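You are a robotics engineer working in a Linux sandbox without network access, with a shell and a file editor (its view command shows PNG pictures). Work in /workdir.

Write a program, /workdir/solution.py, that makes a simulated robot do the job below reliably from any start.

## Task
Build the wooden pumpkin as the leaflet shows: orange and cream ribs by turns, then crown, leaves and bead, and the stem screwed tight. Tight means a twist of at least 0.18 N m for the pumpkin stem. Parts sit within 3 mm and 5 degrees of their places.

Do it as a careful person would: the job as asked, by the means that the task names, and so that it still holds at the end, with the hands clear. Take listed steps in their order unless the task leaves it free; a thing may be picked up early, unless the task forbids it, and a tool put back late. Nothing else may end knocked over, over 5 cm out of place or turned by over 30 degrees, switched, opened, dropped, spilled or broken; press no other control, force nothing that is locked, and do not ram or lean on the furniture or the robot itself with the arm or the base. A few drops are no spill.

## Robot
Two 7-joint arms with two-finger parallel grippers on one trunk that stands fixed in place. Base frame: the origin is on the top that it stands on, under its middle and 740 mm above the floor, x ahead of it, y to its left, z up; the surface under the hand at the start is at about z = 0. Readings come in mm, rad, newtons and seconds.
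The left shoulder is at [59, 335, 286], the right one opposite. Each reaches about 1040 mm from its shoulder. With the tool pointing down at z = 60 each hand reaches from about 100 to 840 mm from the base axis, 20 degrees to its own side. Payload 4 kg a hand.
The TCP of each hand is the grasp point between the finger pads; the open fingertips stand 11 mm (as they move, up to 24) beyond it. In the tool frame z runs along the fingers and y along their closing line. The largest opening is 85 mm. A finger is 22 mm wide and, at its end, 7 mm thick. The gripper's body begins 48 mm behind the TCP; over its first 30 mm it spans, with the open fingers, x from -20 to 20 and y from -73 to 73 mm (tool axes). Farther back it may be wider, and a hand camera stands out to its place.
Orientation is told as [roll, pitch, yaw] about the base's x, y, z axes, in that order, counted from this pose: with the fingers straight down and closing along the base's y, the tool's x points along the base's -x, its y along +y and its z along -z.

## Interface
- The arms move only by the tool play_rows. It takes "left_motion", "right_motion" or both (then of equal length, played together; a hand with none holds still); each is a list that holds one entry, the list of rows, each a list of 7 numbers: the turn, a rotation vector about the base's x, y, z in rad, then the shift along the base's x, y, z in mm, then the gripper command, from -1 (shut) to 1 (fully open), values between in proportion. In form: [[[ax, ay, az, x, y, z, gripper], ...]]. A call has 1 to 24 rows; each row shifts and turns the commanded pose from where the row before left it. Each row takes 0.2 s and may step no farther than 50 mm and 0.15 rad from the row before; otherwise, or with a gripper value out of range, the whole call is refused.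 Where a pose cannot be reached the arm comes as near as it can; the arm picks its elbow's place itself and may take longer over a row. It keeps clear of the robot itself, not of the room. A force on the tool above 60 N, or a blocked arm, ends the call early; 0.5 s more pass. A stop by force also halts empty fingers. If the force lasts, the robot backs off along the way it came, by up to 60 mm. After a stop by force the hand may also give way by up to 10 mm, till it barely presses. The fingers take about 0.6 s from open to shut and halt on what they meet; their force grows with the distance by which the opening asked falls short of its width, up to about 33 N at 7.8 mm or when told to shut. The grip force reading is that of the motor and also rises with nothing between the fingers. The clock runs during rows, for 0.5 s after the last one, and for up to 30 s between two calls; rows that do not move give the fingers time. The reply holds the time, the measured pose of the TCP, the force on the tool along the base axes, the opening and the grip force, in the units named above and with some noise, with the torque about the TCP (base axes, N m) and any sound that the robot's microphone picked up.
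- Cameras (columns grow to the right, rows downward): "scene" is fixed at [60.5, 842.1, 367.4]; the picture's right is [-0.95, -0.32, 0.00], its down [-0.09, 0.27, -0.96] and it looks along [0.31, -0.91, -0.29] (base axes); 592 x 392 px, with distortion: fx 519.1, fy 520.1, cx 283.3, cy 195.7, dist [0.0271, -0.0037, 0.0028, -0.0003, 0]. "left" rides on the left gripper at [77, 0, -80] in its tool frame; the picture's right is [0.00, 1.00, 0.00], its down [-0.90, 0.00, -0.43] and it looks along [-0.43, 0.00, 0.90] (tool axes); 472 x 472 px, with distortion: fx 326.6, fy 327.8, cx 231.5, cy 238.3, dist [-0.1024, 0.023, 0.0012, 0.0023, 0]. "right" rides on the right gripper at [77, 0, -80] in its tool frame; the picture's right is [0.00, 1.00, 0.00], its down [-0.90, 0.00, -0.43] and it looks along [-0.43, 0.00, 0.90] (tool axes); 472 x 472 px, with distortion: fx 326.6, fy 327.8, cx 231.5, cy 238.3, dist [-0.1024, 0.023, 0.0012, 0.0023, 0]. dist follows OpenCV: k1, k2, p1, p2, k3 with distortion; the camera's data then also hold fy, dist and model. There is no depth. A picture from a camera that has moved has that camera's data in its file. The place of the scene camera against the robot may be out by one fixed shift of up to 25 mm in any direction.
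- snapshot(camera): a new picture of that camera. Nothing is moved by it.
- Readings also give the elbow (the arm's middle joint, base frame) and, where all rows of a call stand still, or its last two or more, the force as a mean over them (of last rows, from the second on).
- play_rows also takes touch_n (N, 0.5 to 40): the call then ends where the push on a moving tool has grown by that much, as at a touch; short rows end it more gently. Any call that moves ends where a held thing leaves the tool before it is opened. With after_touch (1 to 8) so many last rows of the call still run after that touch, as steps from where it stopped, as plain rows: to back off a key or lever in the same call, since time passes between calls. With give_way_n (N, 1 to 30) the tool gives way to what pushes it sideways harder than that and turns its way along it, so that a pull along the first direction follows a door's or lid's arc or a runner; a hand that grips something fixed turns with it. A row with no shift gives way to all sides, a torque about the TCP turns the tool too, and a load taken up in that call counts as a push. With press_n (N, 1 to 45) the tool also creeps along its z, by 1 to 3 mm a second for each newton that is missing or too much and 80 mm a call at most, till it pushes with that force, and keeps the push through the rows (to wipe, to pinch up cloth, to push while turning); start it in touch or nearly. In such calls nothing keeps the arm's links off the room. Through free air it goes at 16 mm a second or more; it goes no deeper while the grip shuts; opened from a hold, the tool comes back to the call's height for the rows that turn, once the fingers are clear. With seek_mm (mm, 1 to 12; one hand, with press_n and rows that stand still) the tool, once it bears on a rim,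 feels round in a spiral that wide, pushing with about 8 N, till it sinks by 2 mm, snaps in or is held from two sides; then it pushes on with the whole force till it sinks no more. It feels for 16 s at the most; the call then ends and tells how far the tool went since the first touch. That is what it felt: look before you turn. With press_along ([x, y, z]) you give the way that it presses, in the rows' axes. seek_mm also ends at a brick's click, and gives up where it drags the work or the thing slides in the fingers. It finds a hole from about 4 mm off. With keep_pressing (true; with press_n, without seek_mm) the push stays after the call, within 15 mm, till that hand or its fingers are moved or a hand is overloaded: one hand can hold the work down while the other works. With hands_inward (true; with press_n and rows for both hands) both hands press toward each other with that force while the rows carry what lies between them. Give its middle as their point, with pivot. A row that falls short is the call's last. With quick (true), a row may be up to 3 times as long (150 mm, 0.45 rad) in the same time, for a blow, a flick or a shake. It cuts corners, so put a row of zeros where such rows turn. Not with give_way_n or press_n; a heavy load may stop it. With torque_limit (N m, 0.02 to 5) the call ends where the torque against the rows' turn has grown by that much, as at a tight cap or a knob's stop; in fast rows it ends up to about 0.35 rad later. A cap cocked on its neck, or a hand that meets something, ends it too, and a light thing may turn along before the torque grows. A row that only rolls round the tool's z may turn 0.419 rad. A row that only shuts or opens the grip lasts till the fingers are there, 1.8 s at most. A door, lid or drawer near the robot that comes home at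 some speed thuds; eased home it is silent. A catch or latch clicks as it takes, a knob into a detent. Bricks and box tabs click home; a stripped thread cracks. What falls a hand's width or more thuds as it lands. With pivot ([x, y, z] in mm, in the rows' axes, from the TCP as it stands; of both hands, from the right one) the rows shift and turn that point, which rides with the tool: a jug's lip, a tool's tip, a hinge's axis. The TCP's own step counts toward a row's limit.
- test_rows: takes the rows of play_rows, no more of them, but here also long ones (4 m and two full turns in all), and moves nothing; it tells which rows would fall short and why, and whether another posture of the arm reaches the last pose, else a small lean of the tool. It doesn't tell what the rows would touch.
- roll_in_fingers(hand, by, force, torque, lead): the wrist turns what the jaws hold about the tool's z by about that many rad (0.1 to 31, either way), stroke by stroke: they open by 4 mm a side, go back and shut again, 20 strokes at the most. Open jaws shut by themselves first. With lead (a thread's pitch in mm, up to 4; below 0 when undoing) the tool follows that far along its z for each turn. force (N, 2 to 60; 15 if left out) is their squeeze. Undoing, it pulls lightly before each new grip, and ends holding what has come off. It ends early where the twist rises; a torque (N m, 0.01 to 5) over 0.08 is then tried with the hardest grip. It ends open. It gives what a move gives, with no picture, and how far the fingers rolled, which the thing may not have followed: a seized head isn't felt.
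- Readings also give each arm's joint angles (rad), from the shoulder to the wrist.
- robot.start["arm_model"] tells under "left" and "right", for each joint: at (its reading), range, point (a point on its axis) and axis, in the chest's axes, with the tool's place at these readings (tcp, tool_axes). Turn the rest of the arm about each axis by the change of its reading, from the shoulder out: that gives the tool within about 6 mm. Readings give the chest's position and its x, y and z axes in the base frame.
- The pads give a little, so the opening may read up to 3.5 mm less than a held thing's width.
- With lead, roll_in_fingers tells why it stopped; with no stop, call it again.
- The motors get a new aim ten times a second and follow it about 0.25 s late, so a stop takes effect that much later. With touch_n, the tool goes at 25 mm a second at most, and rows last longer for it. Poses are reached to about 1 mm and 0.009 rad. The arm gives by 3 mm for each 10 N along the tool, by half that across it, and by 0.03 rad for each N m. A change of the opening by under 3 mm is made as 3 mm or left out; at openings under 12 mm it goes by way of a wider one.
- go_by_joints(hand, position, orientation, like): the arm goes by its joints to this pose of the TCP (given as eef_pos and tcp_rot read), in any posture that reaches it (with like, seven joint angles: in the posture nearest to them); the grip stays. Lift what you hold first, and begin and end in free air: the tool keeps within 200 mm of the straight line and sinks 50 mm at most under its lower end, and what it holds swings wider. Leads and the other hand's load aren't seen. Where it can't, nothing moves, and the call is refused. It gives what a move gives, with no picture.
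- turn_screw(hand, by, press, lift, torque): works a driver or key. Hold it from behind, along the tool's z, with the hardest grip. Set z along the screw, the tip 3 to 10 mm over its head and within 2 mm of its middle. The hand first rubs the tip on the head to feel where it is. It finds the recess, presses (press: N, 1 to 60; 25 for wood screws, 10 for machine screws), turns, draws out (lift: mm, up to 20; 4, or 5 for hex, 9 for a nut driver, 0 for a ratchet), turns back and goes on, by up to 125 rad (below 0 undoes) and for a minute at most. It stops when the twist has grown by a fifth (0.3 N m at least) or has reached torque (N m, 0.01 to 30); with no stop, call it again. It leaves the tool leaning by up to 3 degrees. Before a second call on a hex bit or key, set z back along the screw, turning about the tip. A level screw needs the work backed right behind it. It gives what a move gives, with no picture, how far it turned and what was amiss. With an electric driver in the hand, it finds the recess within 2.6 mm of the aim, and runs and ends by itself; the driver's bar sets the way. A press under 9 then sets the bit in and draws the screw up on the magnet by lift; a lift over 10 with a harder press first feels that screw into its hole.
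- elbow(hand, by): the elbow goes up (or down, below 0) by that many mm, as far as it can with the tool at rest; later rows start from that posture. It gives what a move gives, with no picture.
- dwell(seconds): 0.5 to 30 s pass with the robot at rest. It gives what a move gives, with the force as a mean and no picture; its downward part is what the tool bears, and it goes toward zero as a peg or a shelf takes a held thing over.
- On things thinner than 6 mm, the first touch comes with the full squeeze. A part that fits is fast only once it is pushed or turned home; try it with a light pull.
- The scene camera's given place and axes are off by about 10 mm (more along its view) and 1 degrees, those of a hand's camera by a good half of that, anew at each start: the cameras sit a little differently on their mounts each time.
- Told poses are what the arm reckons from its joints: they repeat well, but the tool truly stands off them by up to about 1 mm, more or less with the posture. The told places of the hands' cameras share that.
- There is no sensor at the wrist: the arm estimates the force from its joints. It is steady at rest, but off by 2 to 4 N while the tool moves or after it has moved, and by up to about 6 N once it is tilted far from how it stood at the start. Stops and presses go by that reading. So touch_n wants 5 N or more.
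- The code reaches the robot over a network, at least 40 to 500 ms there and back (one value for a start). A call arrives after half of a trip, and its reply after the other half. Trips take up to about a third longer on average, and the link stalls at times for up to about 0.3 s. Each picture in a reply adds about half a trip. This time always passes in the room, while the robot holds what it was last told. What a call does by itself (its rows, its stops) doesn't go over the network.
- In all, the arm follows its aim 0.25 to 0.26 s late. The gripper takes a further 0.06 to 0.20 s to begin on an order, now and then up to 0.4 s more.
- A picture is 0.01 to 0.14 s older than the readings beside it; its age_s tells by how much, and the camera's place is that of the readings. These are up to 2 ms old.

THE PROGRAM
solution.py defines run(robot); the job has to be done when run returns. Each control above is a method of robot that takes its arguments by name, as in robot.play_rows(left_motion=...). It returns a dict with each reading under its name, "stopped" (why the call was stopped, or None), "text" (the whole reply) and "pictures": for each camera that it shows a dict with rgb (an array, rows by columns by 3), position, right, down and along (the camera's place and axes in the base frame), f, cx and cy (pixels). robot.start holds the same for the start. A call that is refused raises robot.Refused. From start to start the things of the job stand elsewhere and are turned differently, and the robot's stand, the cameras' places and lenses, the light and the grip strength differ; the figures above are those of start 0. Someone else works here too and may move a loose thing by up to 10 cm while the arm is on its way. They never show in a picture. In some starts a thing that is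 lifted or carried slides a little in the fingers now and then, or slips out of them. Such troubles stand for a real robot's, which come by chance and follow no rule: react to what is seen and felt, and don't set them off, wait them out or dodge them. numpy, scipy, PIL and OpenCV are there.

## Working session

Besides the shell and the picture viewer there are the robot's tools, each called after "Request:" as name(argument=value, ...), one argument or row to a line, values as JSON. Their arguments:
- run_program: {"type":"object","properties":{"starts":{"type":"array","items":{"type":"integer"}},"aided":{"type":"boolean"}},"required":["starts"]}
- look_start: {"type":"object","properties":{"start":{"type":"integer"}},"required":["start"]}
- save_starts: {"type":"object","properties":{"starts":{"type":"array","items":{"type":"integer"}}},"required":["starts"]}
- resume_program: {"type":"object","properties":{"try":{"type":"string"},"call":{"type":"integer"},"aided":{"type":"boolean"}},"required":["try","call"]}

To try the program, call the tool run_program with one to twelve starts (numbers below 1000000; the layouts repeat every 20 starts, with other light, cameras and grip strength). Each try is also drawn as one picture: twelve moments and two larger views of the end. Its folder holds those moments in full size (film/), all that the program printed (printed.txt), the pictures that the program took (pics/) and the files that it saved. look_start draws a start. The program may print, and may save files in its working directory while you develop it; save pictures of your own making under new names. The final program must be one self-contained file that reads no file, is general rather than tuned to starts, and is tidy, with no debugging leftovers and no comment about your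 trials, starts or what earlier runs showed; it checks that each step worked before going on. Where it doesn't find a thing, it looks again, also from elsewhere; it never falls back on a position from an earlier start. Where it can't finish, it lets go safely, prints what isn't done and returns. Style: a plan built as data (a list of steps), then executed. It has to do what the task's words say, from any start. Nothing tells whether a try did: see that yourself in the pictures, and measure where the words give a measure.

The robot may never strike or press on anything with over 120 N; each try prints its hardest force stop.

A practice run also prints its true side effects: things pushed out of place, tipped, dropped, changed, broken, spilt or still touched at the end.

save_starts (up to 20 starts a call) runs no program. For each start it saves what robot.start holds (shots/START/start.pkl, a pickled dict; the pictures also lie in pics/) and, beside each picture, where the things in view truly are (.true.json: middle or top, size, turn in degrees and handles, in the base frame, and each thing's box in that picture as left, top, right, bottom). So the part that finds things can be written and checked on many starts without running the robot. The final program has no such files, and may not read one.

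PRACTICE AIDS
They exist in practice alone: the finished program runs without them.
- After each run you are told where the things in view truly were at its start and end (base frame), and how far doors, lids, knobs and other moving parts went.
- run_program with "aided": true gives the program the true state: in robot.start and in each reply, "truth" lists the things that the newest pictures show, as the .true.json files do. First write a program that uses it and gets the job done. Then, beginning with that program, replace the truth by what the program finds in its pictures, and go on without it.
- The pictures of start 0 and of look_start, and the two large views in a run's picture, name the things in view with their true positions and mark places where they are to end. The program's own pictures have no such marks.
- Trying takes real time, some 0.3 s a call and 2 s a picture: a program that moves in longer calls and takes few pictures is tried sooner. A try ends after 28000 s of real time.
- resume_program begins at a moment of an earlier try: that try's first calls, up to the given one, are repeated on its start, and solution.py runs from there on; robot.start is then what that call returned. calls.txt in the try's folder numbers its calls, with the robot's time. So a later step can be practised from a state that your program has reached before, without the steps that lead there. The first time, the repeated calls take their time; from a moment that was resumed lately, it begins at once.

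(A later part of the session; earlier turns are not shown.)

Request:
run_program(
  starts=[220,224,225,226,229,230,231,232,233,237,238,239],
  aided=true,
)

```text
start 220: the program ran to its end; ended at 1178 s after 618 calls; force stops 0; side effects: none; picture: runs/027_start220/film.png
truly, at the start (base frame, mm): pumpkin base middle [251.0, -18.0, 92.0], turned 150.0 degrees; orange rib middle [216.0, 282.0, 69.0], turned -90.0 degrees; orange rib middle [258.0, 282.0, 69.0], turned -90.0 degrees; orange rib middle [300.0, 282.0, 69.0], turned -90.0 degrees; orange rib middle [342.0, 282.0, 69.0], turned -90.0 degrees; orange rib middle [384.0, 282.0, 69.0], turned -90.0 degrees; cream rib middle [216.0, -183.0, 69.0], turned 90.0 degrees; cream rib middle [258.0, -183.0, 69.0], turned 90.0 degrees; cream rib middle [300.0, -183.0, 69.0], turned 90.0 degrees; cream rib middle [342.0, -183.0, 69.0], turned 90.0 degrees; cream rib middle [384.0, -183.0, 69.0], turned 90.0 degrees; crown disc middle [521.0, 295.0, 6.0], turned -165.0 degrees; large leaf middle [394.0, 387.0, 4.0], turned -164.0 degrees; small leaf middle [345.0, -400.0, 4.0], turned -70.0 degrees; wooden bead middle [262.0, -276.0, 7.0], turned -12.0 degrees; pumpkin stem middle [400.0, -477.0, 12.0], turned -122.0 degrees
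truly, at the end (base frame, mm): pumpkin base middle [250.0, -16.0, 92.0], turned 141.0 degrees; orange rib middle [194.0, -13.0, 79.0], turned 177.0 degrees; orange rib middle [298.0, 15.0, 79.0], turned 33.0 degrees; orange rib middle [230.0, -69.0, 79.0], turned -111.0 degrees; orange rib middle [295.0, -51.0, 79.0], turned -39.0 degrees; orange rib middle [236.0, 40.0, 79.0], turned 105.0 degrees; cream rib middle [203.0, -47.0, 79.0], turned -147.0 degrees; cream rib middle [265.0, -71.0, 79.0], turned -75.0 degrees; cream rib middle [271.0, 37.0, 79.0], turned 69.0 degrees; cream rib middle [207.0, 20.0, 79.0], turned 140.0 degrees; cream rib middle [307.0, -19.0, 79.0], turned -3.0 degrees; crown disc middle [251.0, -15.0, 140.0], turned 129.0 degrees; large leaf middle [225.0, -9.0, 150.0], turned 166.0 degrees; small leaf middle [259.0, -32.0, 158.0], turned -64.0 degrees; wooden bead middle [251.0, -16.0, 169.0], turned -17.0 degrees; pumpkin stem middle [251.0, -16.0, 198.0], turned -163.0 degrees

start 224: the program ran to its end; ended at 1312 s after 664 calls; force stops 0; side effects: none; picture: runs/027_start224/film.png
truly, at the start (base frame, mm): pumpkin base middle [183.0, 16.0, 92.0], turned -127.0 degrees; orange rib middle [166.0, 233.0, 69.0], turned -90.0 degrees; orange rib middle [208.0, 233.0, 69.0], turned -90.0 degrees; orange rib middle [250.0, 233.0, 69.0], turned -90.0 degrees; orange rib middle [292.0, 233.0, 69.0], turned -90.0 degrees; orange rib middle [334.0, 233.0, 69.0], turned -90.0 degrees; cream rib middle [166.0, -233.0, 69.0], turned 90.0 degrees; cream rib middle [208.0, -233.0, 69.0], turned 90.0 degrees; cream rib middle [250.0, -233.0, 69.0], turned 90.0 degrees; cream rib middle [292.0, -233.0, 69.0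], turned 90.0 degrees; cream rib middle [334.0, -233.0, 69.0], turned 90.0 degrees; crown disc middle [68.0, 477.0, 6.0], turned 143.0 degrees; large leaf middle [409.0, 397.0, 4.0], turned 100.0 degrees; small leaf middle [191.0, -358.0, 4.0], turned 79.0 degrees; wooden bead middle [247.0, -389.0, 7.0], turned -179.0 degrees; pumpkin stem middle [342.0, -374.0, 12.0], turned 14.0 degrees
truly, at the end (base frame, mm): pumpkin base middle [187.0, 7.0, 92.0], turned -120.0 degrees; orange rib middle [239.0, 29.0, 79.0], turned 24.0 degrees; orange rib middle [225.0, -36.0, 79.0], turned -49.0 degrees; orange rib middle [158.0, -42.0, 79.0], turned -120.0 degrees; orange rib middle [131.0, 19.0, 79.0], turned 168.0 degrees; orange rib middle [182.0, 64.0, 79.0], turned 96.0 degrees; cream rib middle [135.0, -16.0, 79.0], turned -156.0 degrees; cream rib middle [193.0, -50.0, 79.0], turned -83.0 degrees; cream rib middle [216.0, 56.0, 79.0], turned 60.0 degrees; cream rib middle [149.0, 49.0, 79.0], turned 132.0 degrees; cream rib middle [242.0, -6.0, 79.0], turned -12.0 degrees; crown disc middle [187.0, 7.0, 140.0], turned 101.0 degrees; large leaf middle [213.0, 13.0, 150.0], turned 14.0 degrees; small leaf middle [173.0, 17.0, 158.0], turned 144.0 degrees; wooden bead middle [187.0, 6.0, 169.0], turned 160.0 degrees; pumpkin stem middle [187.0, 7.0, 198.0], turned -156.0 degrees

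start 225: the program ran to its end; ended at 1204 s after 612 calls; force stops 0; side effects: none; picture: runs/027_start225/film.png
truly, at the start (base frame, mm): pumpkin base middle [318.0, 281.0, 92.0], turned -7.0 degrees; orange rib middle [166.0, 532.0, 69.0], turned -90.0 degrees; orange rib middle [208.0, 532.0, 69.0], turned -90.0 degrees; orange rib middle [250.0, 532.0, 69.0], turned -90.0 degrees; orange rib middle [292.0, 532.0, 69.0], turned -90.0 degrees; orange rib middle [334.0, 532.0, 69.0], turned -90.0 degrees; cream rib middle [166.0, 67.0, 69.0], turned 90.0 degrees; cream rib middle [208.0, 67.0, 69.0], turned 90.0 degrees; cream rib middle [250.0, 67.0, 69.0], turned 90.0 degrees; cream rib middle [292.0, 67.0, 69.0], turned 90.0 degrees; cream rib middle [334.0, 67.0, 69.0], turned 90.0 degrees; crown disc middle [198.0, 718.0, 6.0], turned 34.0 degrees; large leaf middle [346.0, 840.0, 4.0], turned -7.0 degrees; small leaf middle [102.0, 38.0, 4.0], turned 98.0 degrees; wooden bead middle [206.0, -123.0, 7.0], turned 172.0 degrees; pumpkin stem middle [232.0, -195.0, 12.0], turned 23.0 degrees
truly, at the end (base frame, mm): pumpkin base middle [316.0, 280.0, 92.0], turned -12.0 degrees; orange rib middle [369.0, 302.0, 79.0], turned 24.0 degrees; orange rib middle [355.0, 237.0, 79.0], turned -48.0 degrees; orange rib middle [288.0, 230.0, 79.0], turned -120.0 degrees; orange rib middle [311.0, 336.0, 79.0], turned 96.0 degrees; orange rib middle [261.0, 291.0, 79.0], turned 168.0 degrees; cream rib middle [264.0, 256.0, 79.0], turned -156.0 degrees; cream rib middle [279.0, 322.0, 79.0], turned 132.0 degrees; cream rib middle [345.0, 329.0, 79.0], turned 60.0 degrees; cream rib middle [323.0, 223.0, 79.0], turned -84.0 degrees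; cream rib middle [372.0, 268.0, 79.0], turned -12.0 degrees; crown disc middle [317.0, 279.0, 140.0], turned 55.0 degrees; large leaf middle [300.0, 259.0, 150.0], turned -130.0 degrees; small leaf middle [336.0, 278.0, 158.0], turned 0.0 degrees; wooden bead middle [316.0, 279.0, 169.0], turned -134.0 degrees; pumpkin stem middle [316.0, 279.0, 198.0], turned 171.0 degrees

start 226: the program ran to its end; ended at 1474 s after 664 calls; force stops 0; side effects: none; picture: runs/027_start226/film.png
truly, at the start (base frame, mm): pumpkin base middle [377.0, -98.0, 92.0], turned -37.0 degrees; orange rib middle [167.0, -134.0, 69.0], turned 0.0 degrees; orange rib middle [167.0, -92.0, 69.0], turned 0.0 degrees; orange rib middle [167.0, -50.0, 69.0], turned 0.0 degrees; orange rib middle [167.0, -8.0, 69.0], turned 0.0 degrees; orange rib middle [167.0, 34.0, 69.0], turned 0.0 degrees; cream rib middle [633.0, -134.0, 69.0], turned 180.0 degrees; cream rib middle [633.0, -92.0, 69.0], turned -180.0 degrees; cream rib middle [633.0, -50.0, 69.0], turned -180.0 degrees; cream rib middle [633.0, -8.0, 69.0], turned -180.0 degrees; cream rib middle [633.0, 34.0, 69.0], turned -180.0 degrees; crown disc middle [109.0, 168.0, 6.0], turned 111.0 degrees; large leaf middle [1.0, -114.0, 4.0], turned -166.0 degrees; small leaf middle [813.0, -240.0, 4.0], turned 142.0 degrees; wooden bead middle [757.0, 72.0, 7.0], turned -78.0 degrees; pumpkin stem middle [892.0, -31.0, 12.0], turned -38.0 degrees
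truly, at the end (base frame, mm): pumpkin base middle [374.0, -99.0, 92.0], turned -41.0 degrees; orange rib middle [352.0, -151.0, 79.0], turned -113.0 degrees; orange rib middle [360.0, -43.0, 79.0], turned 104.0 degrees; orange rib middle [417.0, -136.0, 79.0], turned -41.0 degrees; orange rib middle [317.0, -94.0, 79.0], turned 176.0 degrees; orange rib middle [422.0, -69.0, 79.0], turned 31.0 degrees; cream rib middle [325.0, -128.0, 79.0], turned -148.0 degrees; cream rib middle [387.0, -154.0, 79.0], turned -76.0 degrees; cream rib middle [430.0, -103.0, 79.0], turned -4.0 degrees; cream rib middle [396.0, -46.0, 79.0], turned 68.0 degrees; cream rib middle [330.0, -62.0, 79.0], turned 139.0 degrees; crown disc middle [374.0, -99.0, 140.0], turned 60.0 degrees; large leaf middle [372.0, -72.0, 150.0], turned 93.0 degrees; small leaf middle [360.0, -112.0, 158.0], turned -137.0 degrees; wooden bead middle [373.0, -99.0, 169.0], turned 122.0 degrees; pumpkin stem middle [374.0, -99.0, 198.0], turned 178.0 degrees

start 229: the program ran to its end; ended at 1249 s after 633 calls; force stops 0; side effects: none; picture: runs/027_start229/film.png
truly, at the start (base frame, mm): pumpkin base middle [217.0, 350.0, 92.0], turned -42.0 degrees; orange rib middle [216.0, 533.0, 69.0], turned -90.0 degrees; orange rib middle [258.0, 533.0, 69.0], turned -90.0 degrees; orange rib middle [300.0, 533.0, 69.0], turned -90.0 degrees; orange rib middle [342.0, 533.0, 69.0], turned -90.0 degrees; orange rib middle [384.0, 533.0, 69.0], turned -90.0 degrees; cream rib middle [216.0, 67.0, 69.0], turned 90.0 degrees; cream rib middle [258.0, 67.0, 69.0], turned 90.0 degrees; cream rib middle [300.0, 67.0, 69.0], turned 90.0 degrees; cream rib middle [342.0, 67.0, 69.0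], turned 90.0 degrees; cream rib middle [384.0, 67.0, 69.0], turned 90.0 degrees; crown disc middle [90.0, 570.0, 6.0], turned 100.0 degrees; large leaf middle [227.0, 668.0, 4.0], turned 93.0 degrees; wooden bead middle [432.0, 116.0, 7.0], turned 33.0 degrees; pumpkin stem middle [191.0, -114.0, 12.0], turned -176.0 degrees; leaflet middle [577.0, 261.0, 133.0], turned -94.0 degrees
truly, at the end (base frame, mm): pumpkin base middle [257.0, 362.0, 92.0], turned -54.0 degrees; orange rib middle [311.0, 344.0, 79.0], turned -18.0 degrees; orange rib middle [290.0, 408.0, 79.0], turned 53.0 degrees; orange rib middle [256.0, 305.0, 79.0], turned -90.0 degrees; orange rib middle [223.0, 408.0, 79.0], turned 126.0 degrees; orange rib middle [202.0, 345.0, 79.0], turned -162.0 degrees; cream rib middle [202.0, 379.0, 79.0], turned 162.0 degrees; cream rib middle [223.0, 316.0, 79.0], turned -126.0 degrees; cream rib middle [257.0, 419.0, 79.0], turned 90.0 degrees; cream rib middle [290.0, 316.0, 79.0], turned -54.0 degrees; cream rib middle [311.0, 379.0, 79.0], turned 18.0 degrees; crown disc middle [256.0, 361.0, 140.0], turned 53.0 degrees; large leaf middle [280.0, 349.0, 150.0], turned -29.0 degrees; small leaf middle [253.0, 379.0, 158.0], turned 102.0 degrees; wooden bead middle [256.0, 361.0, 169.0], turned 59.0 degrees; pumpkin stem middle [257.0, 362.0, 198.0], turned 171.0 degrees

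start 230: the program ran to its end; ended at 1226 s after 624 calls; force stops 0; side effects: none; picture: runs/027_start230/film.png
truly, at the start (base frame, mm): pumpkin base middle [377.0, 270.0, 92.0], turned 102.0 degrees; orange rib middle [494.0, 471.0, 69.0], turned -135.0 degrees; orange rib middle [524.0, 442.0, 69.0], turned -135.0 degrees; orange rib middle [553.0, 412.0, 69.0], turned -135.0 degrees; orange rib middle [583.0, 382.0, 69.0], turned -135.0 degrees; orange rib middle [613.0, 353.0, 69.0], turned -135.0 degrees; cream rib middle [165.0, 142.0, 69.0], turned 45.0 degrees; cream rib middle [195.0, 113.0, 69.0], turned 45.0 degrees; cream rib middle [224.0, 83.0, 69.0], turned 45.0 degrees; cream rib middle [254.0, 53.0, 69.0], turned 45.0 degrees; cream rib middle [284.0, 24.0, 69.0], turned 45.0 degrees; crown disc middle [416.0, 595.0, 6.0], turned 125.0 degrees; large leaf middle [711.0, 507.0, 4.0], turned -121.0 degrees; small leaf middle [78.0, 62.0, 4.0], turned -15.0 degrees; leaflet middle [592.0, 67.0, 133.0], turned -139.0 degrees
truly, at the end (base frame, mm): pumpkin base middle [374.0, 268.0, 92.0], turned 97.0 degrees; orange rib middle [430.0, 257.0, 79.0], turned -12.0 degrees; orange rib middle [381.0, 211.0, 79.0], turned -84.0 degrees; orange rib middle [402.0, 318.0, 79.0], turned 60.0 degrees; orange rib middle [322.0, 244.0, 79.0], turned -155.0 degrees; orange rib middle [336.0, 310.0, 79.0], turned 132.0 degrees; cream rib middle [318.0, 279.0, 79.0], turned 169.0 degrees; cream rib middle [347.0, 218.0, 79.0], turned -119.0 degrees; cream rib middle [368.0, 325.0, 79.0], turned 97.0 degrees; cream rib middle [426.0, 292.0, 79.0], turned 25.0 degrees; cream rib middle [413.0, 226.0, 79.0], turned -48.0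 degrees; crown disc middle [375.0, 268.0, 140.0], turned 68.0 degrees; large leaf middle [348.0, 262.0, 150.0], turned -165.0 degrees; small leaf middle [389.0, 258.0, 158.0], turned -34.0 degrees; wooden bead middle [374.0, 267.0, 169.0], turned 61.0 degrees; pumpkin stem middle [374.0, 268.0, 198.0], turned 132.0 degrees

start 231: the program ran to its end; ended at 1136 s after 630 calls; force stops 0; side effects: none; picture: runs/027_start231/film.png
truly, at the start (base frame, mm): pumpkin base middle [176.0, 59.0, 92.0], turned 177.0 degrees; orange rib middle [216.0, 283.0, 69.0], turned -90.0 degrees; orange rib middle [258.0, 283.0, 69.0], turned -90.0 degrees; orange rib middle [300.0, 283.0, 69.0], turned -90.0 degrees; orange rib middle [342.0, 283.0, 69.0], turned -90.0 degrees; orange rib middle [384.0, 283.0, 69.0], turned -90.0 degrees; cream rib middle [216.0, -183.0, 69.0], turned 90.0 degrees; cream rib middle [258.0, -183.0, 69.0], turned 90.0 degrees; cream rib middle [300.0, -183.0, 69.0], turned 90.0 degrees; cream rib middle [342.0, -183.0, 69.0], turned 90.0 degrees; cream rib middle [384.0, -183.0, 69.0], turned 90.0 degrees; crown disc middle [226.0, 459.0, 6.0], turned 161.0 degrees; large leaf middle [451.0, 450.0, 4.0], turned -175.0 degrees; small leaf middle [213.0, -307.0, 4.0], turned 165.0 degrees; wooden bead middle [353.0, -296.0, 7.0], turned 67.0 degrees; pumpkin stem middle [348.0, -374.0, 12.0], turned -108.0 degrees
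truly, at the end (base frame, mm): pumpkin base middle [179.0, 58.0, 92.0], turned 170.0 degrees; orange rib middle [230.0, 83.0, 79.0], turned 26.0 degrees; orange rib middle [219.0, 18.0, 79.0], turned -46.0 degrees; orange rib middle [153.0, 8.0, 79.0], turned -118.0 degrees; orange rib middle [123.0, 68.0, 79.0], turned 170.0 degrees; orange rib middle [172.0, 115.0, 79.0], turned 98.0 degrees; cream rib middle [128.0, 33.0, 79.0], turned -154.0 degrees; cream rib middle [206.0, 108.0, 79.0], turned 62.0 degrees; cream rib middle [187.0, 2.0, 79.0], turned -82.0 degrees; cream rib middle [140.0, 100.0, 79.0], turned 133.0 degrees; cream rib middle [235.0, 48.0, 79.0], turned -11.0 degrees; crown disc middle [180.0, 58.0, 140.0], turned 143.0 degrees; large leaf middle [181.0, 84.0, 150.0], turned 87.0 degrees; small leaf middle [166.0, 47.0, 158.0], turned -141.0 degrees; wooden bead middle [180.0, 59.0, 169.0], turned 93.0 degrees; pumpkin stem middle [179.0, 58.0, 198.0], turned -107.0 degrees

start 232: the program ran to its end; ended at 1261 s after 650 calls; force stops 0; side effects: none; picture: runs/027_start232/film.png
truly, at the start (base frame, mm): pumpkin base middle [315.0, -209.0, 92.0], turned -56.0 degrees; orange rib middle [216.0, 82.0, 69.0], turned -90.0 degrees; orange rib middle [258.0, 82.0, 69.0], turned -90.0 degrees; orange rib middle [300.0, 82.0, 69.0], turned -90.0 degrees; orange rib middle [342.0, 82.0, 69.0], turned -90.0 degrees; orange rib middle [384.0, 82.0, 69.0], turned -90.0 degrees; cream rib middle [216.0, -383.0, 69.0], turned 90.0 degrees; cream rib middle [258.0, -383.0, 69.0], turned 90.0 degrees; cream rib middle [300.0, -383.0, 69.0], turned 90.0 degrees; cream rib middle [342.0, -383.0, 69.0], turned 90.0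 degrees; cream rib middle [384.0, -383.0, 69.0], turned 90.0 degrees; crown disc middle [410.0, 218.0, 6.0], turned 104.0 degrees; small leaf middle [231.0, -676.0, 4.0], turned -66.0 degrees; wooden bead middle [423.0, -464.0, 7.0], turned 127.0 degrees; pumpkin stem middle [397.0, -707.0, 12.0], turned -124.0 degrees; leaflet middle [564.0, -93.0, 133.0], turned -85.0 degrees
truly, at the end (base frame, mm): pumpkin base middle [316.0, -210.0, 92.0], turned -61.0 degrees; orange rib middle [355.0, -168.0, 79.0], turned 47.0 degrees; orange rib middle [368.0, -233.0, 79.0], turned -25.0 degrees; orange rib middle [288.0, -160.0, 79.0], turned 119.0 degrees; orange rib middle [310.0, -266.0, 79.0], turned -97.0 degrees; orange rib middle [260.0, -221.0, 79.0], turned -169.0 degrees; cream rib middle [278.0, -252.0, 79.0], turned -133.0 degrees; cream rib middle [264.0, -186.0, 79.0], turned 155.0 degrees; cream rib middle [344.0, -259.0, 79.0], turned -61.0 degrees; cream rib middle [323.0, -153.0, 79.0], turned 83.0 degrees; cream rib middle [372.0, -199.0, 79.0], turned 11.0 degrees; crown disc middle [317.0, -210.0, 140.0], turned 135.0 degrees; large leaf middle [309.0, -184.0, 150.0], turned 106.0 degrees; small leaf middle [307.0, -226.0, 158.0], turned -120.0 degrees; wooden bead middle [317.0, -210.0, 169.0], turned 113.0 degrees; pumpkin stem middle [316.0, -210.0, 198.0], turned 35.0 degrees

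start 233: the program ran to its end; ended at 1248 s after 678 calls; force stops 0; side effects: none; picture: runs/027_start233/film.png
truly, at the start (base frame, mm): pumpkin base middle [333.0, 344.0, 92.0], turned -54.0 degrees; orange rib middle [216.0, 532.0, 69.0], turned -90.0 degrees; orange rib middle [258.0, 532.0, 69.0], turned -90.0 degrees; orange rib middle [300.0, 532.0, 69.0], turned -90.0 degrees; orange rib middle [342.0, 532.0, 69.0], turned -90.0 degrees; orange rib middle [384.0, 532.0, 69.0], turned -90.0 degrees; cream rib middle [216.0, 67.0, 69.0], turned 90.0 degrees; cream rib middle [258.0, 67.0, 69.0], turned 90.0 degrees; cream rib middle [300.0, 67.0, 69.0], turned 90.0 degrees; cream rib middle [342.0, 67.0, 69.0], turned 90.0 degrees; cream rib middle [384.0, 67.0, 69.0], turned 90.0 degrees; crown disc middle [168.0, 713.0, 6.0], turned -146.0 degrees; large leaf middle [344.0, 667.0, 4.0], turned -123.0 degrees; small leaf middle [211.0, -125.0, 4.0], turned -99.0 degrees; wooden bead middle [279.0, -69.0, 7.0], turned 43.0 degrees; pumpkin stem middle [372.0, -192.0, 12.0], turned 152.0 degrees
truly, at the end (base frame, mm): pumpkin base middle [332.0, 345.0, 92.0], turned -58.0 degrees; orange rib middle [387.0, 359.0, 79.0], turned 14.0 degrees; orange rib middle [362.0, 297.0, 79.0], turned -58.0 degrees; orange rib middle [336.0, 402.0, 79.0], turned 86.0 degrees; orange rib middle [295.0, 302.0, 79.0], turned -130.0 degrees; orange rib middle [279.0, 366.0, 79.0], turned 158.0 degrees; cream rib middle [277.0, 332.0, 79.0], turned -166.0 degrees; cream rib middle [302.0, 394.0, 79.0], turned 122.0 degrees; cream rib middle [328.0, 289.0, 79.0], turned -94.0 degrees; cream rib middle [368.0, 389.0, 79.0], turned 50.0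 degrees; cream rib middle [385.0, 324.0, 79.0], turned -22.0 degrees; crown disc middle [332.0, 346.0, 140.0], turned -115.0 degrees; large leaf middle [311.0, 329.0, 150.0], turned -141.0 degrees; small leaf middle [350.0, 343.0, 158.0], turned -9.0 degrees; wooden bead middle [332.0, 346.0, 169.0], turned 101.0 degrees; pumpkin stem middle [332.0, 345.0, 198.0], turned 180.0 degrees

start 237: the program ran to its end; ended at 1595 s after 784 calls; force stops 0; side effects: none; picture: runs/027_start237/film.png
truly, at the start (base frame, mm): pumpkin base middle [400.0, 213.0, 92.0], turned 128.0 degrees; orange rib middle [494.0, 471.0, 69.0], turned -135.0 degrees; orange rib middle [524.0, 442.0, 69.0], turned -135.0 degrees; orange rib middle [553.0, 412.0, 69.0], turned -135.0 degrees; orange rib middle [583.0, 382.0, 69.0], turned -135.0 degrees; orange rib middle [613.0, 353.0, 69.0], turned -135.0 degrees; cream rib middle [165.0, 142.0, 69.0], turned 45.0 degrees; cream rib middle [195.0, 113.0, 69.0], turned 45.0 degrees; cream rib middle [224.0, 83.0, 69.0], turned 45.0 degrees; cream rib middle [254.0, 53.0, 69.0], turned 45.0 degrees; cream rib middle [284.0, 24.0, 69.0], turned 45.0 degrees; crown disc middle [377.0, 594.0, 6.0], turned 72.0 degrees; large leaf middle [660.0, 592.0, 4.0], turned -118.0 degrees; small leaf middle [55.0, 211.0, 4.0], turned 171.0 degrees; wooden bead middle [85.0, 69.0, 7.0], turned -90.0 degrees; pumpkin stem middle [29.0, -174.0, 12.0], turned -146.0 degrees
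truly, at the end (base frame, mm): pumpkin base middle [401.0, 217.0, 92.0], turned 123.0 degrees; orange rib middle [398.0, 160.0, 79.0], turned -93.0 degrees; orange rib middle [346.0, 202.0, 79.0], turned -165.0 degrees; orange rib middle [454.0, 197.0, 79.0], turned -21.0 degrees; orange rib middle [436.0, 261.0, 79.0], turned 51.0 degrees; orange rib middle [369.0, 264.0, 79.0], turned 123.0 degrees; cream rib middle [347.0, 237.0, 79.0], turned 159.0 degrees; cream rib middle [365.0, 173.0, 79.0], turned -129.0 degrees; cream rib middle [432.0, 169.0, 79.0], turned -57.0 degrees; cream rib middle [403.0, 274.0, 79.0], turned 87.0 degrees; cream rib middle [456.0, 232.0, 79.0], turned 15.0 degrees; crown disc middle [400.0, 217.0, 140.0], turned 5.0 degrees; large leaf middle [395.0, 191.0, 150.0], turned -102.0 degrees; small leaf middle [417.0, 225.0, 158.0], turned 28.0 degrees; wooden bead middle [400.0, 217.0, 169.0], turned -117.0 degrees; pumpkin stem middle [401.0, 217.0, 198.0], turned -39.0 degrees

start 238: the program ran to its end; ended at 1193 s after 649 calls; force stops 0; side effects: none; picture: runs/027_start238/film.png
truly, at the start (base frame, mm): pumpkin base middle [372.0, 262.0, 92.0], turned 150.0 degrees; orange rib middle [494.0, 471.0, 69.0], turned -135.0 degrees; orange rib middle [524.0, 442.0, 69.0], turned -135.0 degrees; orange rib middle [553.0, 412.0, 69.0], turned -135.0 degrees; orange rib middle [583.0, 382.0, 69.0], turned -135.0 degrees; orange rib middle [613.0, 353.0, 69.0], turned -135.0 degrees; cream rib middle [165.0, 142.0, 69.0], turned 45.0 degrees; cream rib middle [195.0, 113.0, 69.0], turned 45.0 degrees; cream rib middle [224.0, 83.0, 69.0], turned 45.0 degrees; cream rib middle [254.0, 53.0,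 69.0], turned 45.0 degrees; cream rib middle [284.0, 24.0, 69.0], turned 45.0 degrees; crown disc middle [458.0, 596.0, 6.0], turned -93.0 degrees; large leaf middle [724.0, 694.0, 4.0], turned 145.0 degrees; small leaf middle [41.0, 138.0, 4.0], turned 19.0 degrees; leaflet middle [558.0, -40.0, 133.0], turned -130.0 degrees
truly, at the end (base frame, mm): pumpkin base middle [373.0, 264.0, 92.0], turned 146.0 degrees; orange rib middle [430.0, 266.0, 79.0], turned 2.0 degrees; orange rib middle [393.0, 210.0, 79.0], turned -69.0 degrees; orange rib middle [389.0, 318.0, 79.0], turned 74.0 degrees; orange rib middle [328.0, 229.0, 79.0], turned -142.0 degrees; orange rib middle [326.0, 296.0, 79.0], turned 146.0 degrees; cream rib middle [316.0, 262.0, 79.0], turned -178.0 degrees; cream rib middle [354.0, 317.0, 79.0], turned 110.0 degrees; cream rib middle [357.0, 209.0, 79.0], turned -106.0 degrees; cream rib middle [418.0, 299.0, 79.0], turned 38.0 degrees; cream rib middle [420.0, 232.0, 79.0], turned -34.0 degrees; crown disc middle [373.0, 264.0, 140.0], turned -133.0 degrees; large leaf middle [400.0, 260.0, 150.0], turned -8.0 degrees; small leaf middle [364.0, 280.0, 158.0], turned 122.0 degrees; wooden bead middle [373.0, 265.0, 169.0], turned -57.0 degrees; pumpkin stem middle [373.0, 264.0, 198.0], turned 15.0 degrees

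start 239: the program ran to its end; ended at 597 s after 316 calls; force stops 0; side effects: pk cream3 is still touched; picture: runs/027_start239/film.png
truly, at the start (base frame, mm): pumpkin base middle [473.0, -16.0, 92.0], turned 165.0 degrees; orange rib middle [167.0, -134.0, 69.0], turned 0.0 degrees; orange rib middle [167.0, -92.0, 69.0], turned 0.0 degrees; orange rib middle [167.0, -50.0, 69.0], turned 0.0 degrees; orange rib middle [167.0, -8.0, 69.0], turned 0.0 degrees; orange rib middle [167.0, 34.0, 69.0], turned 0.0 degrees; cream rib middle [633.0, -134.0, 69.0], turned 180.0 degrees; cream rib middle [633.0, -92.0, 69.0], turned -180.0 degrees; cream rib middle [633.0, -50.0, 69.0], turned -180.0 degrees; cream rib middle [633.0, -8.0, 69.0], turned -180.0 degrees; cream rib middle [633.0, 34.0, 69.0], turned -180.0 degrees; crown disc middle [-84.0, -207.0, 6.0], turned 64.0 degrees; large leaf middle [37.0, -114.0, 4.0], turned 91.0 degrees; small leaf middle [873.0, -139.0, 4.0], turned -162.0 degrees; wooden bead middle [789.0, -81.0, 7.0], turned 126.0 degrees; pumpkin stem middle [783.0, 41.0, 12.0], turned -65.0 degrees
truly, at the end (base frame, mm): pumpkin base middle [473.0, -16.0, 92.0], turned 165.0 degrees; orange rib middle [441.0, -63.0, 79.0], turned -123.0 degrees; orange rib middle [418.0, -1.0, 79.0], turned 165.0 degrees; orange rib middle [508.0, -60.0, 79.0], turned -51.0 degrees; orange rib middle [470.0, 41.0, 79.0], turned 93.0 degrees; orange rib middle [526.0, 5.0, 79.0], turned 21.0 degrees; cream rib middle [633.0, -134.0, 69.0], turned 180.0 degrees; cream rib middle [633.0, -92.0, 69.0], turned -180.0 degrees; cream rib middle [633.0, -50.0, 69.0], turned -180.0 degrees; cream rib middle [185.0, -570.0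, 371.0], turned 30.0 degrees; cream rib middle [437.0, 29.0, 79.0], turned 129.0 degrees; crown disc middle [-84.0, -207.0, 6.0], turned 64.0 degrees; large leaf middle [37.0, -114.0, 4.0], turned 91.0 degrees; small leaf middle [873.0, -139.0, 4.0], turned -162.0 degrees; wooden bead middle [789.0, -81.0, 7.0], turned 126.0 degrees; pumpkin stem middle [783.0, 41.0, 12.0], turned -65.0 degrees
Stopped: the left hand has no clear way.
Not done: bring cream rib 2, bring cream rib 3, bring cream rib 4, bring cream rib 5, bring crown, bring large leaf, straighten large leaf, bring small leaf, straighten small leaf, bring bead, bring stem, tighten stem
```

```bash
cd /workdir; tail -40 runs/027_start239/log.txt | cut -c1-220; for d in runs/027*; do echo "== $d"; grep -E "MISHAP|NOTE|STOPPED|MOVED|SOUND" $d/log.txt | grep -v "torque grew" | cut -c1-170; done
```

```text
   sits orange rib 5 0.99 96 [0.36 0.09 0.72] [ 0.62 -0.59 -2.4 ] TRUE [-0.42  1.64 -0.71] tilt 0 (mine 0.2) yaw 21.0 (mine 20.8)
checkpoint 243 orange rib 5 t 477.2
cream rib 1 right cost 3.0 to base call 243 t 477.2 cpu 73
   measure cream rack 0.89 723 [-1.24  0.32  1.13] [ 0.34 -1.35 -2.77]
   gripped True 6.0 6 [0.3 0.4 0.2]
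   measure base 0.81 255 [ 0.37 -0.09  0.06] [-0.81 -2.47  0.18]
   hold cream rib 1 0.98 65 [ 0.52 -0.44 -0.79] [-3.97 -0.    0.61] width 6.0 TRUE [0.39 0.13 1.85] tilt 0 (mine 0.3) yaw 129.0 (mine 128.9)
   hold cream rib 1 0.98 65 [-0.  -0.5  0. ] [-4.45 -0.    0.54] width 6.0 TRUE [0.91 0.16 1.05] tilt 0 (mine 0.3) yaw 129.0 (mine 128.9)
   measure base 0.81 298 [-0.19  0.24  0.06] [-0.21  0.04  0.03]
   hold cream rib 1 0.98 65 [ 0.43  0.12 -0.61] [ 0.89 -0.    0.56] width 6.0 TRUE [0.37 1.02 1.27] tilt 0 (mine 0.3) yaw 129.0 (mine 128.8)
   hold cream rib 1 0.98 65 [0.   0.08 0.  ] [ 0.53 -0.    0.42] width 6.0 TRUE [0.8  1.04 0.65] tilt 0 (mine 0.3) yaw 129.0 (mine 128.8)
      sink to -5 [-0.28 -0.17  0.67 -0.04 -0.29  0.73] [ 0.3 -1.   1.5] True
   measure base 0.87 711 [ 0.02  0.02 -0.11] [ 1.91  0.67 -0.98]
   sits cream rib 1 0.99 97 [ 0.5  -0.07  1.2 ] [-1.72 -6.03  0.29] TRUE [-0.13  1.33 -0.5 ] tilt 0 (mine 0.2) yaw 129.0 (mine 128.8)
checkpoint 267 cream rib 1 t 514.0
cream rib 2 right cost 2.66 to base call 267 t 514.0 cpu 75
   measure cream rack 0.86 773 [-0.41 -0.08 -0.05] [ 0.34 -2.65  1.52]
   gripped True 6.0 6 [ 0.5 -0.2  1.5]
   measure base 0.88 672 [-0.5   0.64 -0.38] [ 4.39  1.13 -2.05]
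   hold cream rib 2 1.0 67 [ 2.15  0.12 -0.89] [1.44 0.   1.75] width 6.0 TRUE [-1.72 -0.17  1.58] tilt 0 (mine 0.2) yaw -87.0 (mine -87.2)
   hold cream rib 2 0.89 59 [ 0.   -0.02 -0.  ] [ 0.43 -0.    0.68] width 6.0 TRUE [ 0.43 -0.09  0.69] tilt 0 (mine 0.2) yaw -87.0 (mine -87.2)
   measure base 0.8 297 [ 0.18 -0.22  0.88] [ 2.82  0.5  -3.51]
   hold cream rib 2 0.99 66 [ 2.   -0.11 -0.65] [ 1.75 -0.    3.29] width 6.0 TRUE [-1.59  0.5   1.5 ] tilt 0 (mine 0.3) yaw -88.0 (mine -87.8)
   hold cream rib 2 0.94 64 [ 0.   -0.21  0.  ] [ 1.31 -0.    1.62] width 6.0 TRUE [0.41 0.55 0.85] tilt 0 (mine 0.3) yaw -88.0 (mine -87.7)
      sink to -5 [0.59 0.52 8.97 0.87 0.65 9.04] [ 1.3 -2.2  1.1] True
   hold cream rib 2 0.87 102 [ 0.03  1.57 -0.27] [-0.    7.45  0.  ] width 6.0 TRUE [-0.52 -1.35  1.23] tilt 0 (mine 0.4) yaw -88.0 (mine -87.7)
   side pads 0.75 30 [-0.24  1.57 -1.26]
MISHAP NoWay('the left hand has no clear way') call 300
checkpoint 300 mishap t 573.0
cream rib 2 right cost 0.2 to base call 300 t 573.0 cpu 79
MISHAP NoWay('the left hand has no clear way') call 303
checkpoint 303 mishap t 576.9
cream rib 2 right cost 0.2 to base call 303 t 576.9 cpu 80
MISHAP NoWay('the left hand has no clear way') call 306
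checkpoint 306 mishap t 580.8
cream rib 2 right cost 0.2 to base call 306 t 580.8 cpu 81
MISHAP NoWay('the left hand has no clear way') call 309
checkpoint 309 mishap t 584.7
STOPPED the left hand has no clear way
NOTE put aside cream rib 2 call 312
== runs/027_start220
   MOVED pumpkin base (611, array([249., -17.,  92., 147.])) 614 [250. -15.  92. 141.]
== runs/027_start224
NOTE shift base right [42.  0.  0.] call 357
   MOVED pumpkin base (362, array([ 183.,   16.,   92., -127.])) 370 [ 187.    7.   92. -120.]
MISHAP Lost('the base is not where it was') call 370
   [421] play_rows STOPPED: stopped in row 7 (left hand): the held thing left the tool; the commanded pose is now the measured one
MISHAP Lost('the crown is not where it was') call 421
   MOVED crown disc (415, array([ 68., 477.,   6., 143.])) 427 [190. 532.   6. 126.]
   [532] play_rows STOPPED: stopped in row 2 (right hand): it sank and bears again, or is held from two sides; the commanded pose is now the measured one
== runs/027_start225
NOTE drag small leaf right press 8.2 [-35.    60.62   0.  ] call 408
   MOVED small leaf (414, array([102.,  38.,   4.,  98.])) 426 [ 58. 138.   4.  90.]
   [483] play_rows STOPPED: stopped in row 2 (left hand): it sank and bears again, or is held from two sides; the commanded pose is now the measured one
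   MOVED pumpkin base (537, array([318., 281.,  92.,  -7.])) 591 [318. 279.  92. -10.]
== runs/027_start226
== runs/027_start229
NOTE shift base left [40.57 10.87  0.  ] call 184
   MOVED pumpkin base (188, array([217., 350.,  92., -42.])) 196 [256. 360.  92. -42.]
   MOVED pumpkin base (627, array([256., 361.,  92., -44.])) 630 [257. 362.  92. -54.]
== runs/027_start230
NOTE drag small leaf right press 9.13 [-90.93  52.5    0.  ] call 440
   MOVED small leaf (445, array([ 78.,  62.,   4., -15.])) 457 [-10. 112.   4. -14.]
   MOVED pumpkin base (566, array([377., 270.,  92., 102.])) 620 [374. 268.  92.  97.]
== runs/027_start231
   [463] play_rows STOPPED: stopped in row 2 (right hand): it sank and bears again, or is held from two sides; the commanded pose is now the measured one
MISHAP Lost('the stem is not where it was') call 477
   MOVED pumpkin stem (472, array([ 348., -374.,   12., -108.])) 482 [ 383. -297.   12. -152.]
   MOVED pumpkin base (623, array([178.,  59.,  92., 174.])) 626 [179.  58.  92. 170.]
== runs/027_start232
MISHAP Lost('the stem is not where it was') call 515
   MOVED pumpkin stem (510, array([ 397., -707.,   12., -124.])) 520 [ 461. -781.   12. -127.]
== runs/027_start233
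   [233] play_rows STOPPED: stopped in row 8 (left hand): the held thing left the tool; the commanded pose is now the measured one
MISHAP Lost('the orange rib 5 is not where it was') call 233
MISHAP Lost('the orange rib 5 is not where it was') call 276
== runs/027_start237
   [177] play_rows STOPPED: stopped in row 18 (left hand): the held thing left the tool; the commanded pose is now the measured one
   [177] SOUND ['heard: thud']
MISHAP Lost('the orange rib 3 is not where it was') call 177
MISHAP Lost('the cream rib 2 is not where it was') call 347
MISHAP Lost('the cream rib 3 is not where it was') call 389
   [458] play_rows STOPPED: stopped in row 2 (left hand): the held thing left the tool; the commanded pose is now the measured one
MISHAP Lost('the crown is not where it was') call 458
   MOVED crown disc (453, array([377., 594.,   6.,  72.])) 464 [382. 594.   6.  67.]
NOTE drag bead right press 6.21 [ 52.5  -90.93   0.  ] call 549
   MOVED wooden bead (553, array([ 85.,  69.,   7., -90.])) 565 [124.  12.   7. -92.]
   [595] play_rows STOPPED: stopped in row 2 (left hand): it sank and bears again, or is held from two sides; the commanded pose is now the measured one
MISHAP Lost('the stem is not where it was') call 629
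   MOVED pumpkin stem (624, array([ 150., -149.,   12., -180.])) 634 [ 150.  -73.   12. -180.]
   MOVED pumpkin base (711, array([400., 213.,  92., 128.])) 765 [400. 216.  92. 124.]
== runs/027_start238
NOTE drag bead left press 6.04 [ 18.12 -67.61   0.  ] call 461
   MOVED wooden bead (465, array([105.,  35.,   7., -35.])) 477 [120. -23.   7. -35.]
   [502] play_rows STOPPED: stopped in row 2 (left hand): it sank and bears again, or is held from two sides; the commanded pose is now the measured one
   MOVED pumpkin base (573, array([372., 262.,  92., 150.])) 627 [373. 264.  92. 147.]
== runs/027_start239
MISHAP NoWay('the left hand has no clear way') call 300
MISHAP NoWay('the left hand has no clear way') call 303
MISHAP NoWay('the left hand has no clear way') call 306
MISHAP NoWay('the left hand has no clear way') call 309
STOPPED the left hand has no clear way
NOTE put aside cream rib 2 call 312
```

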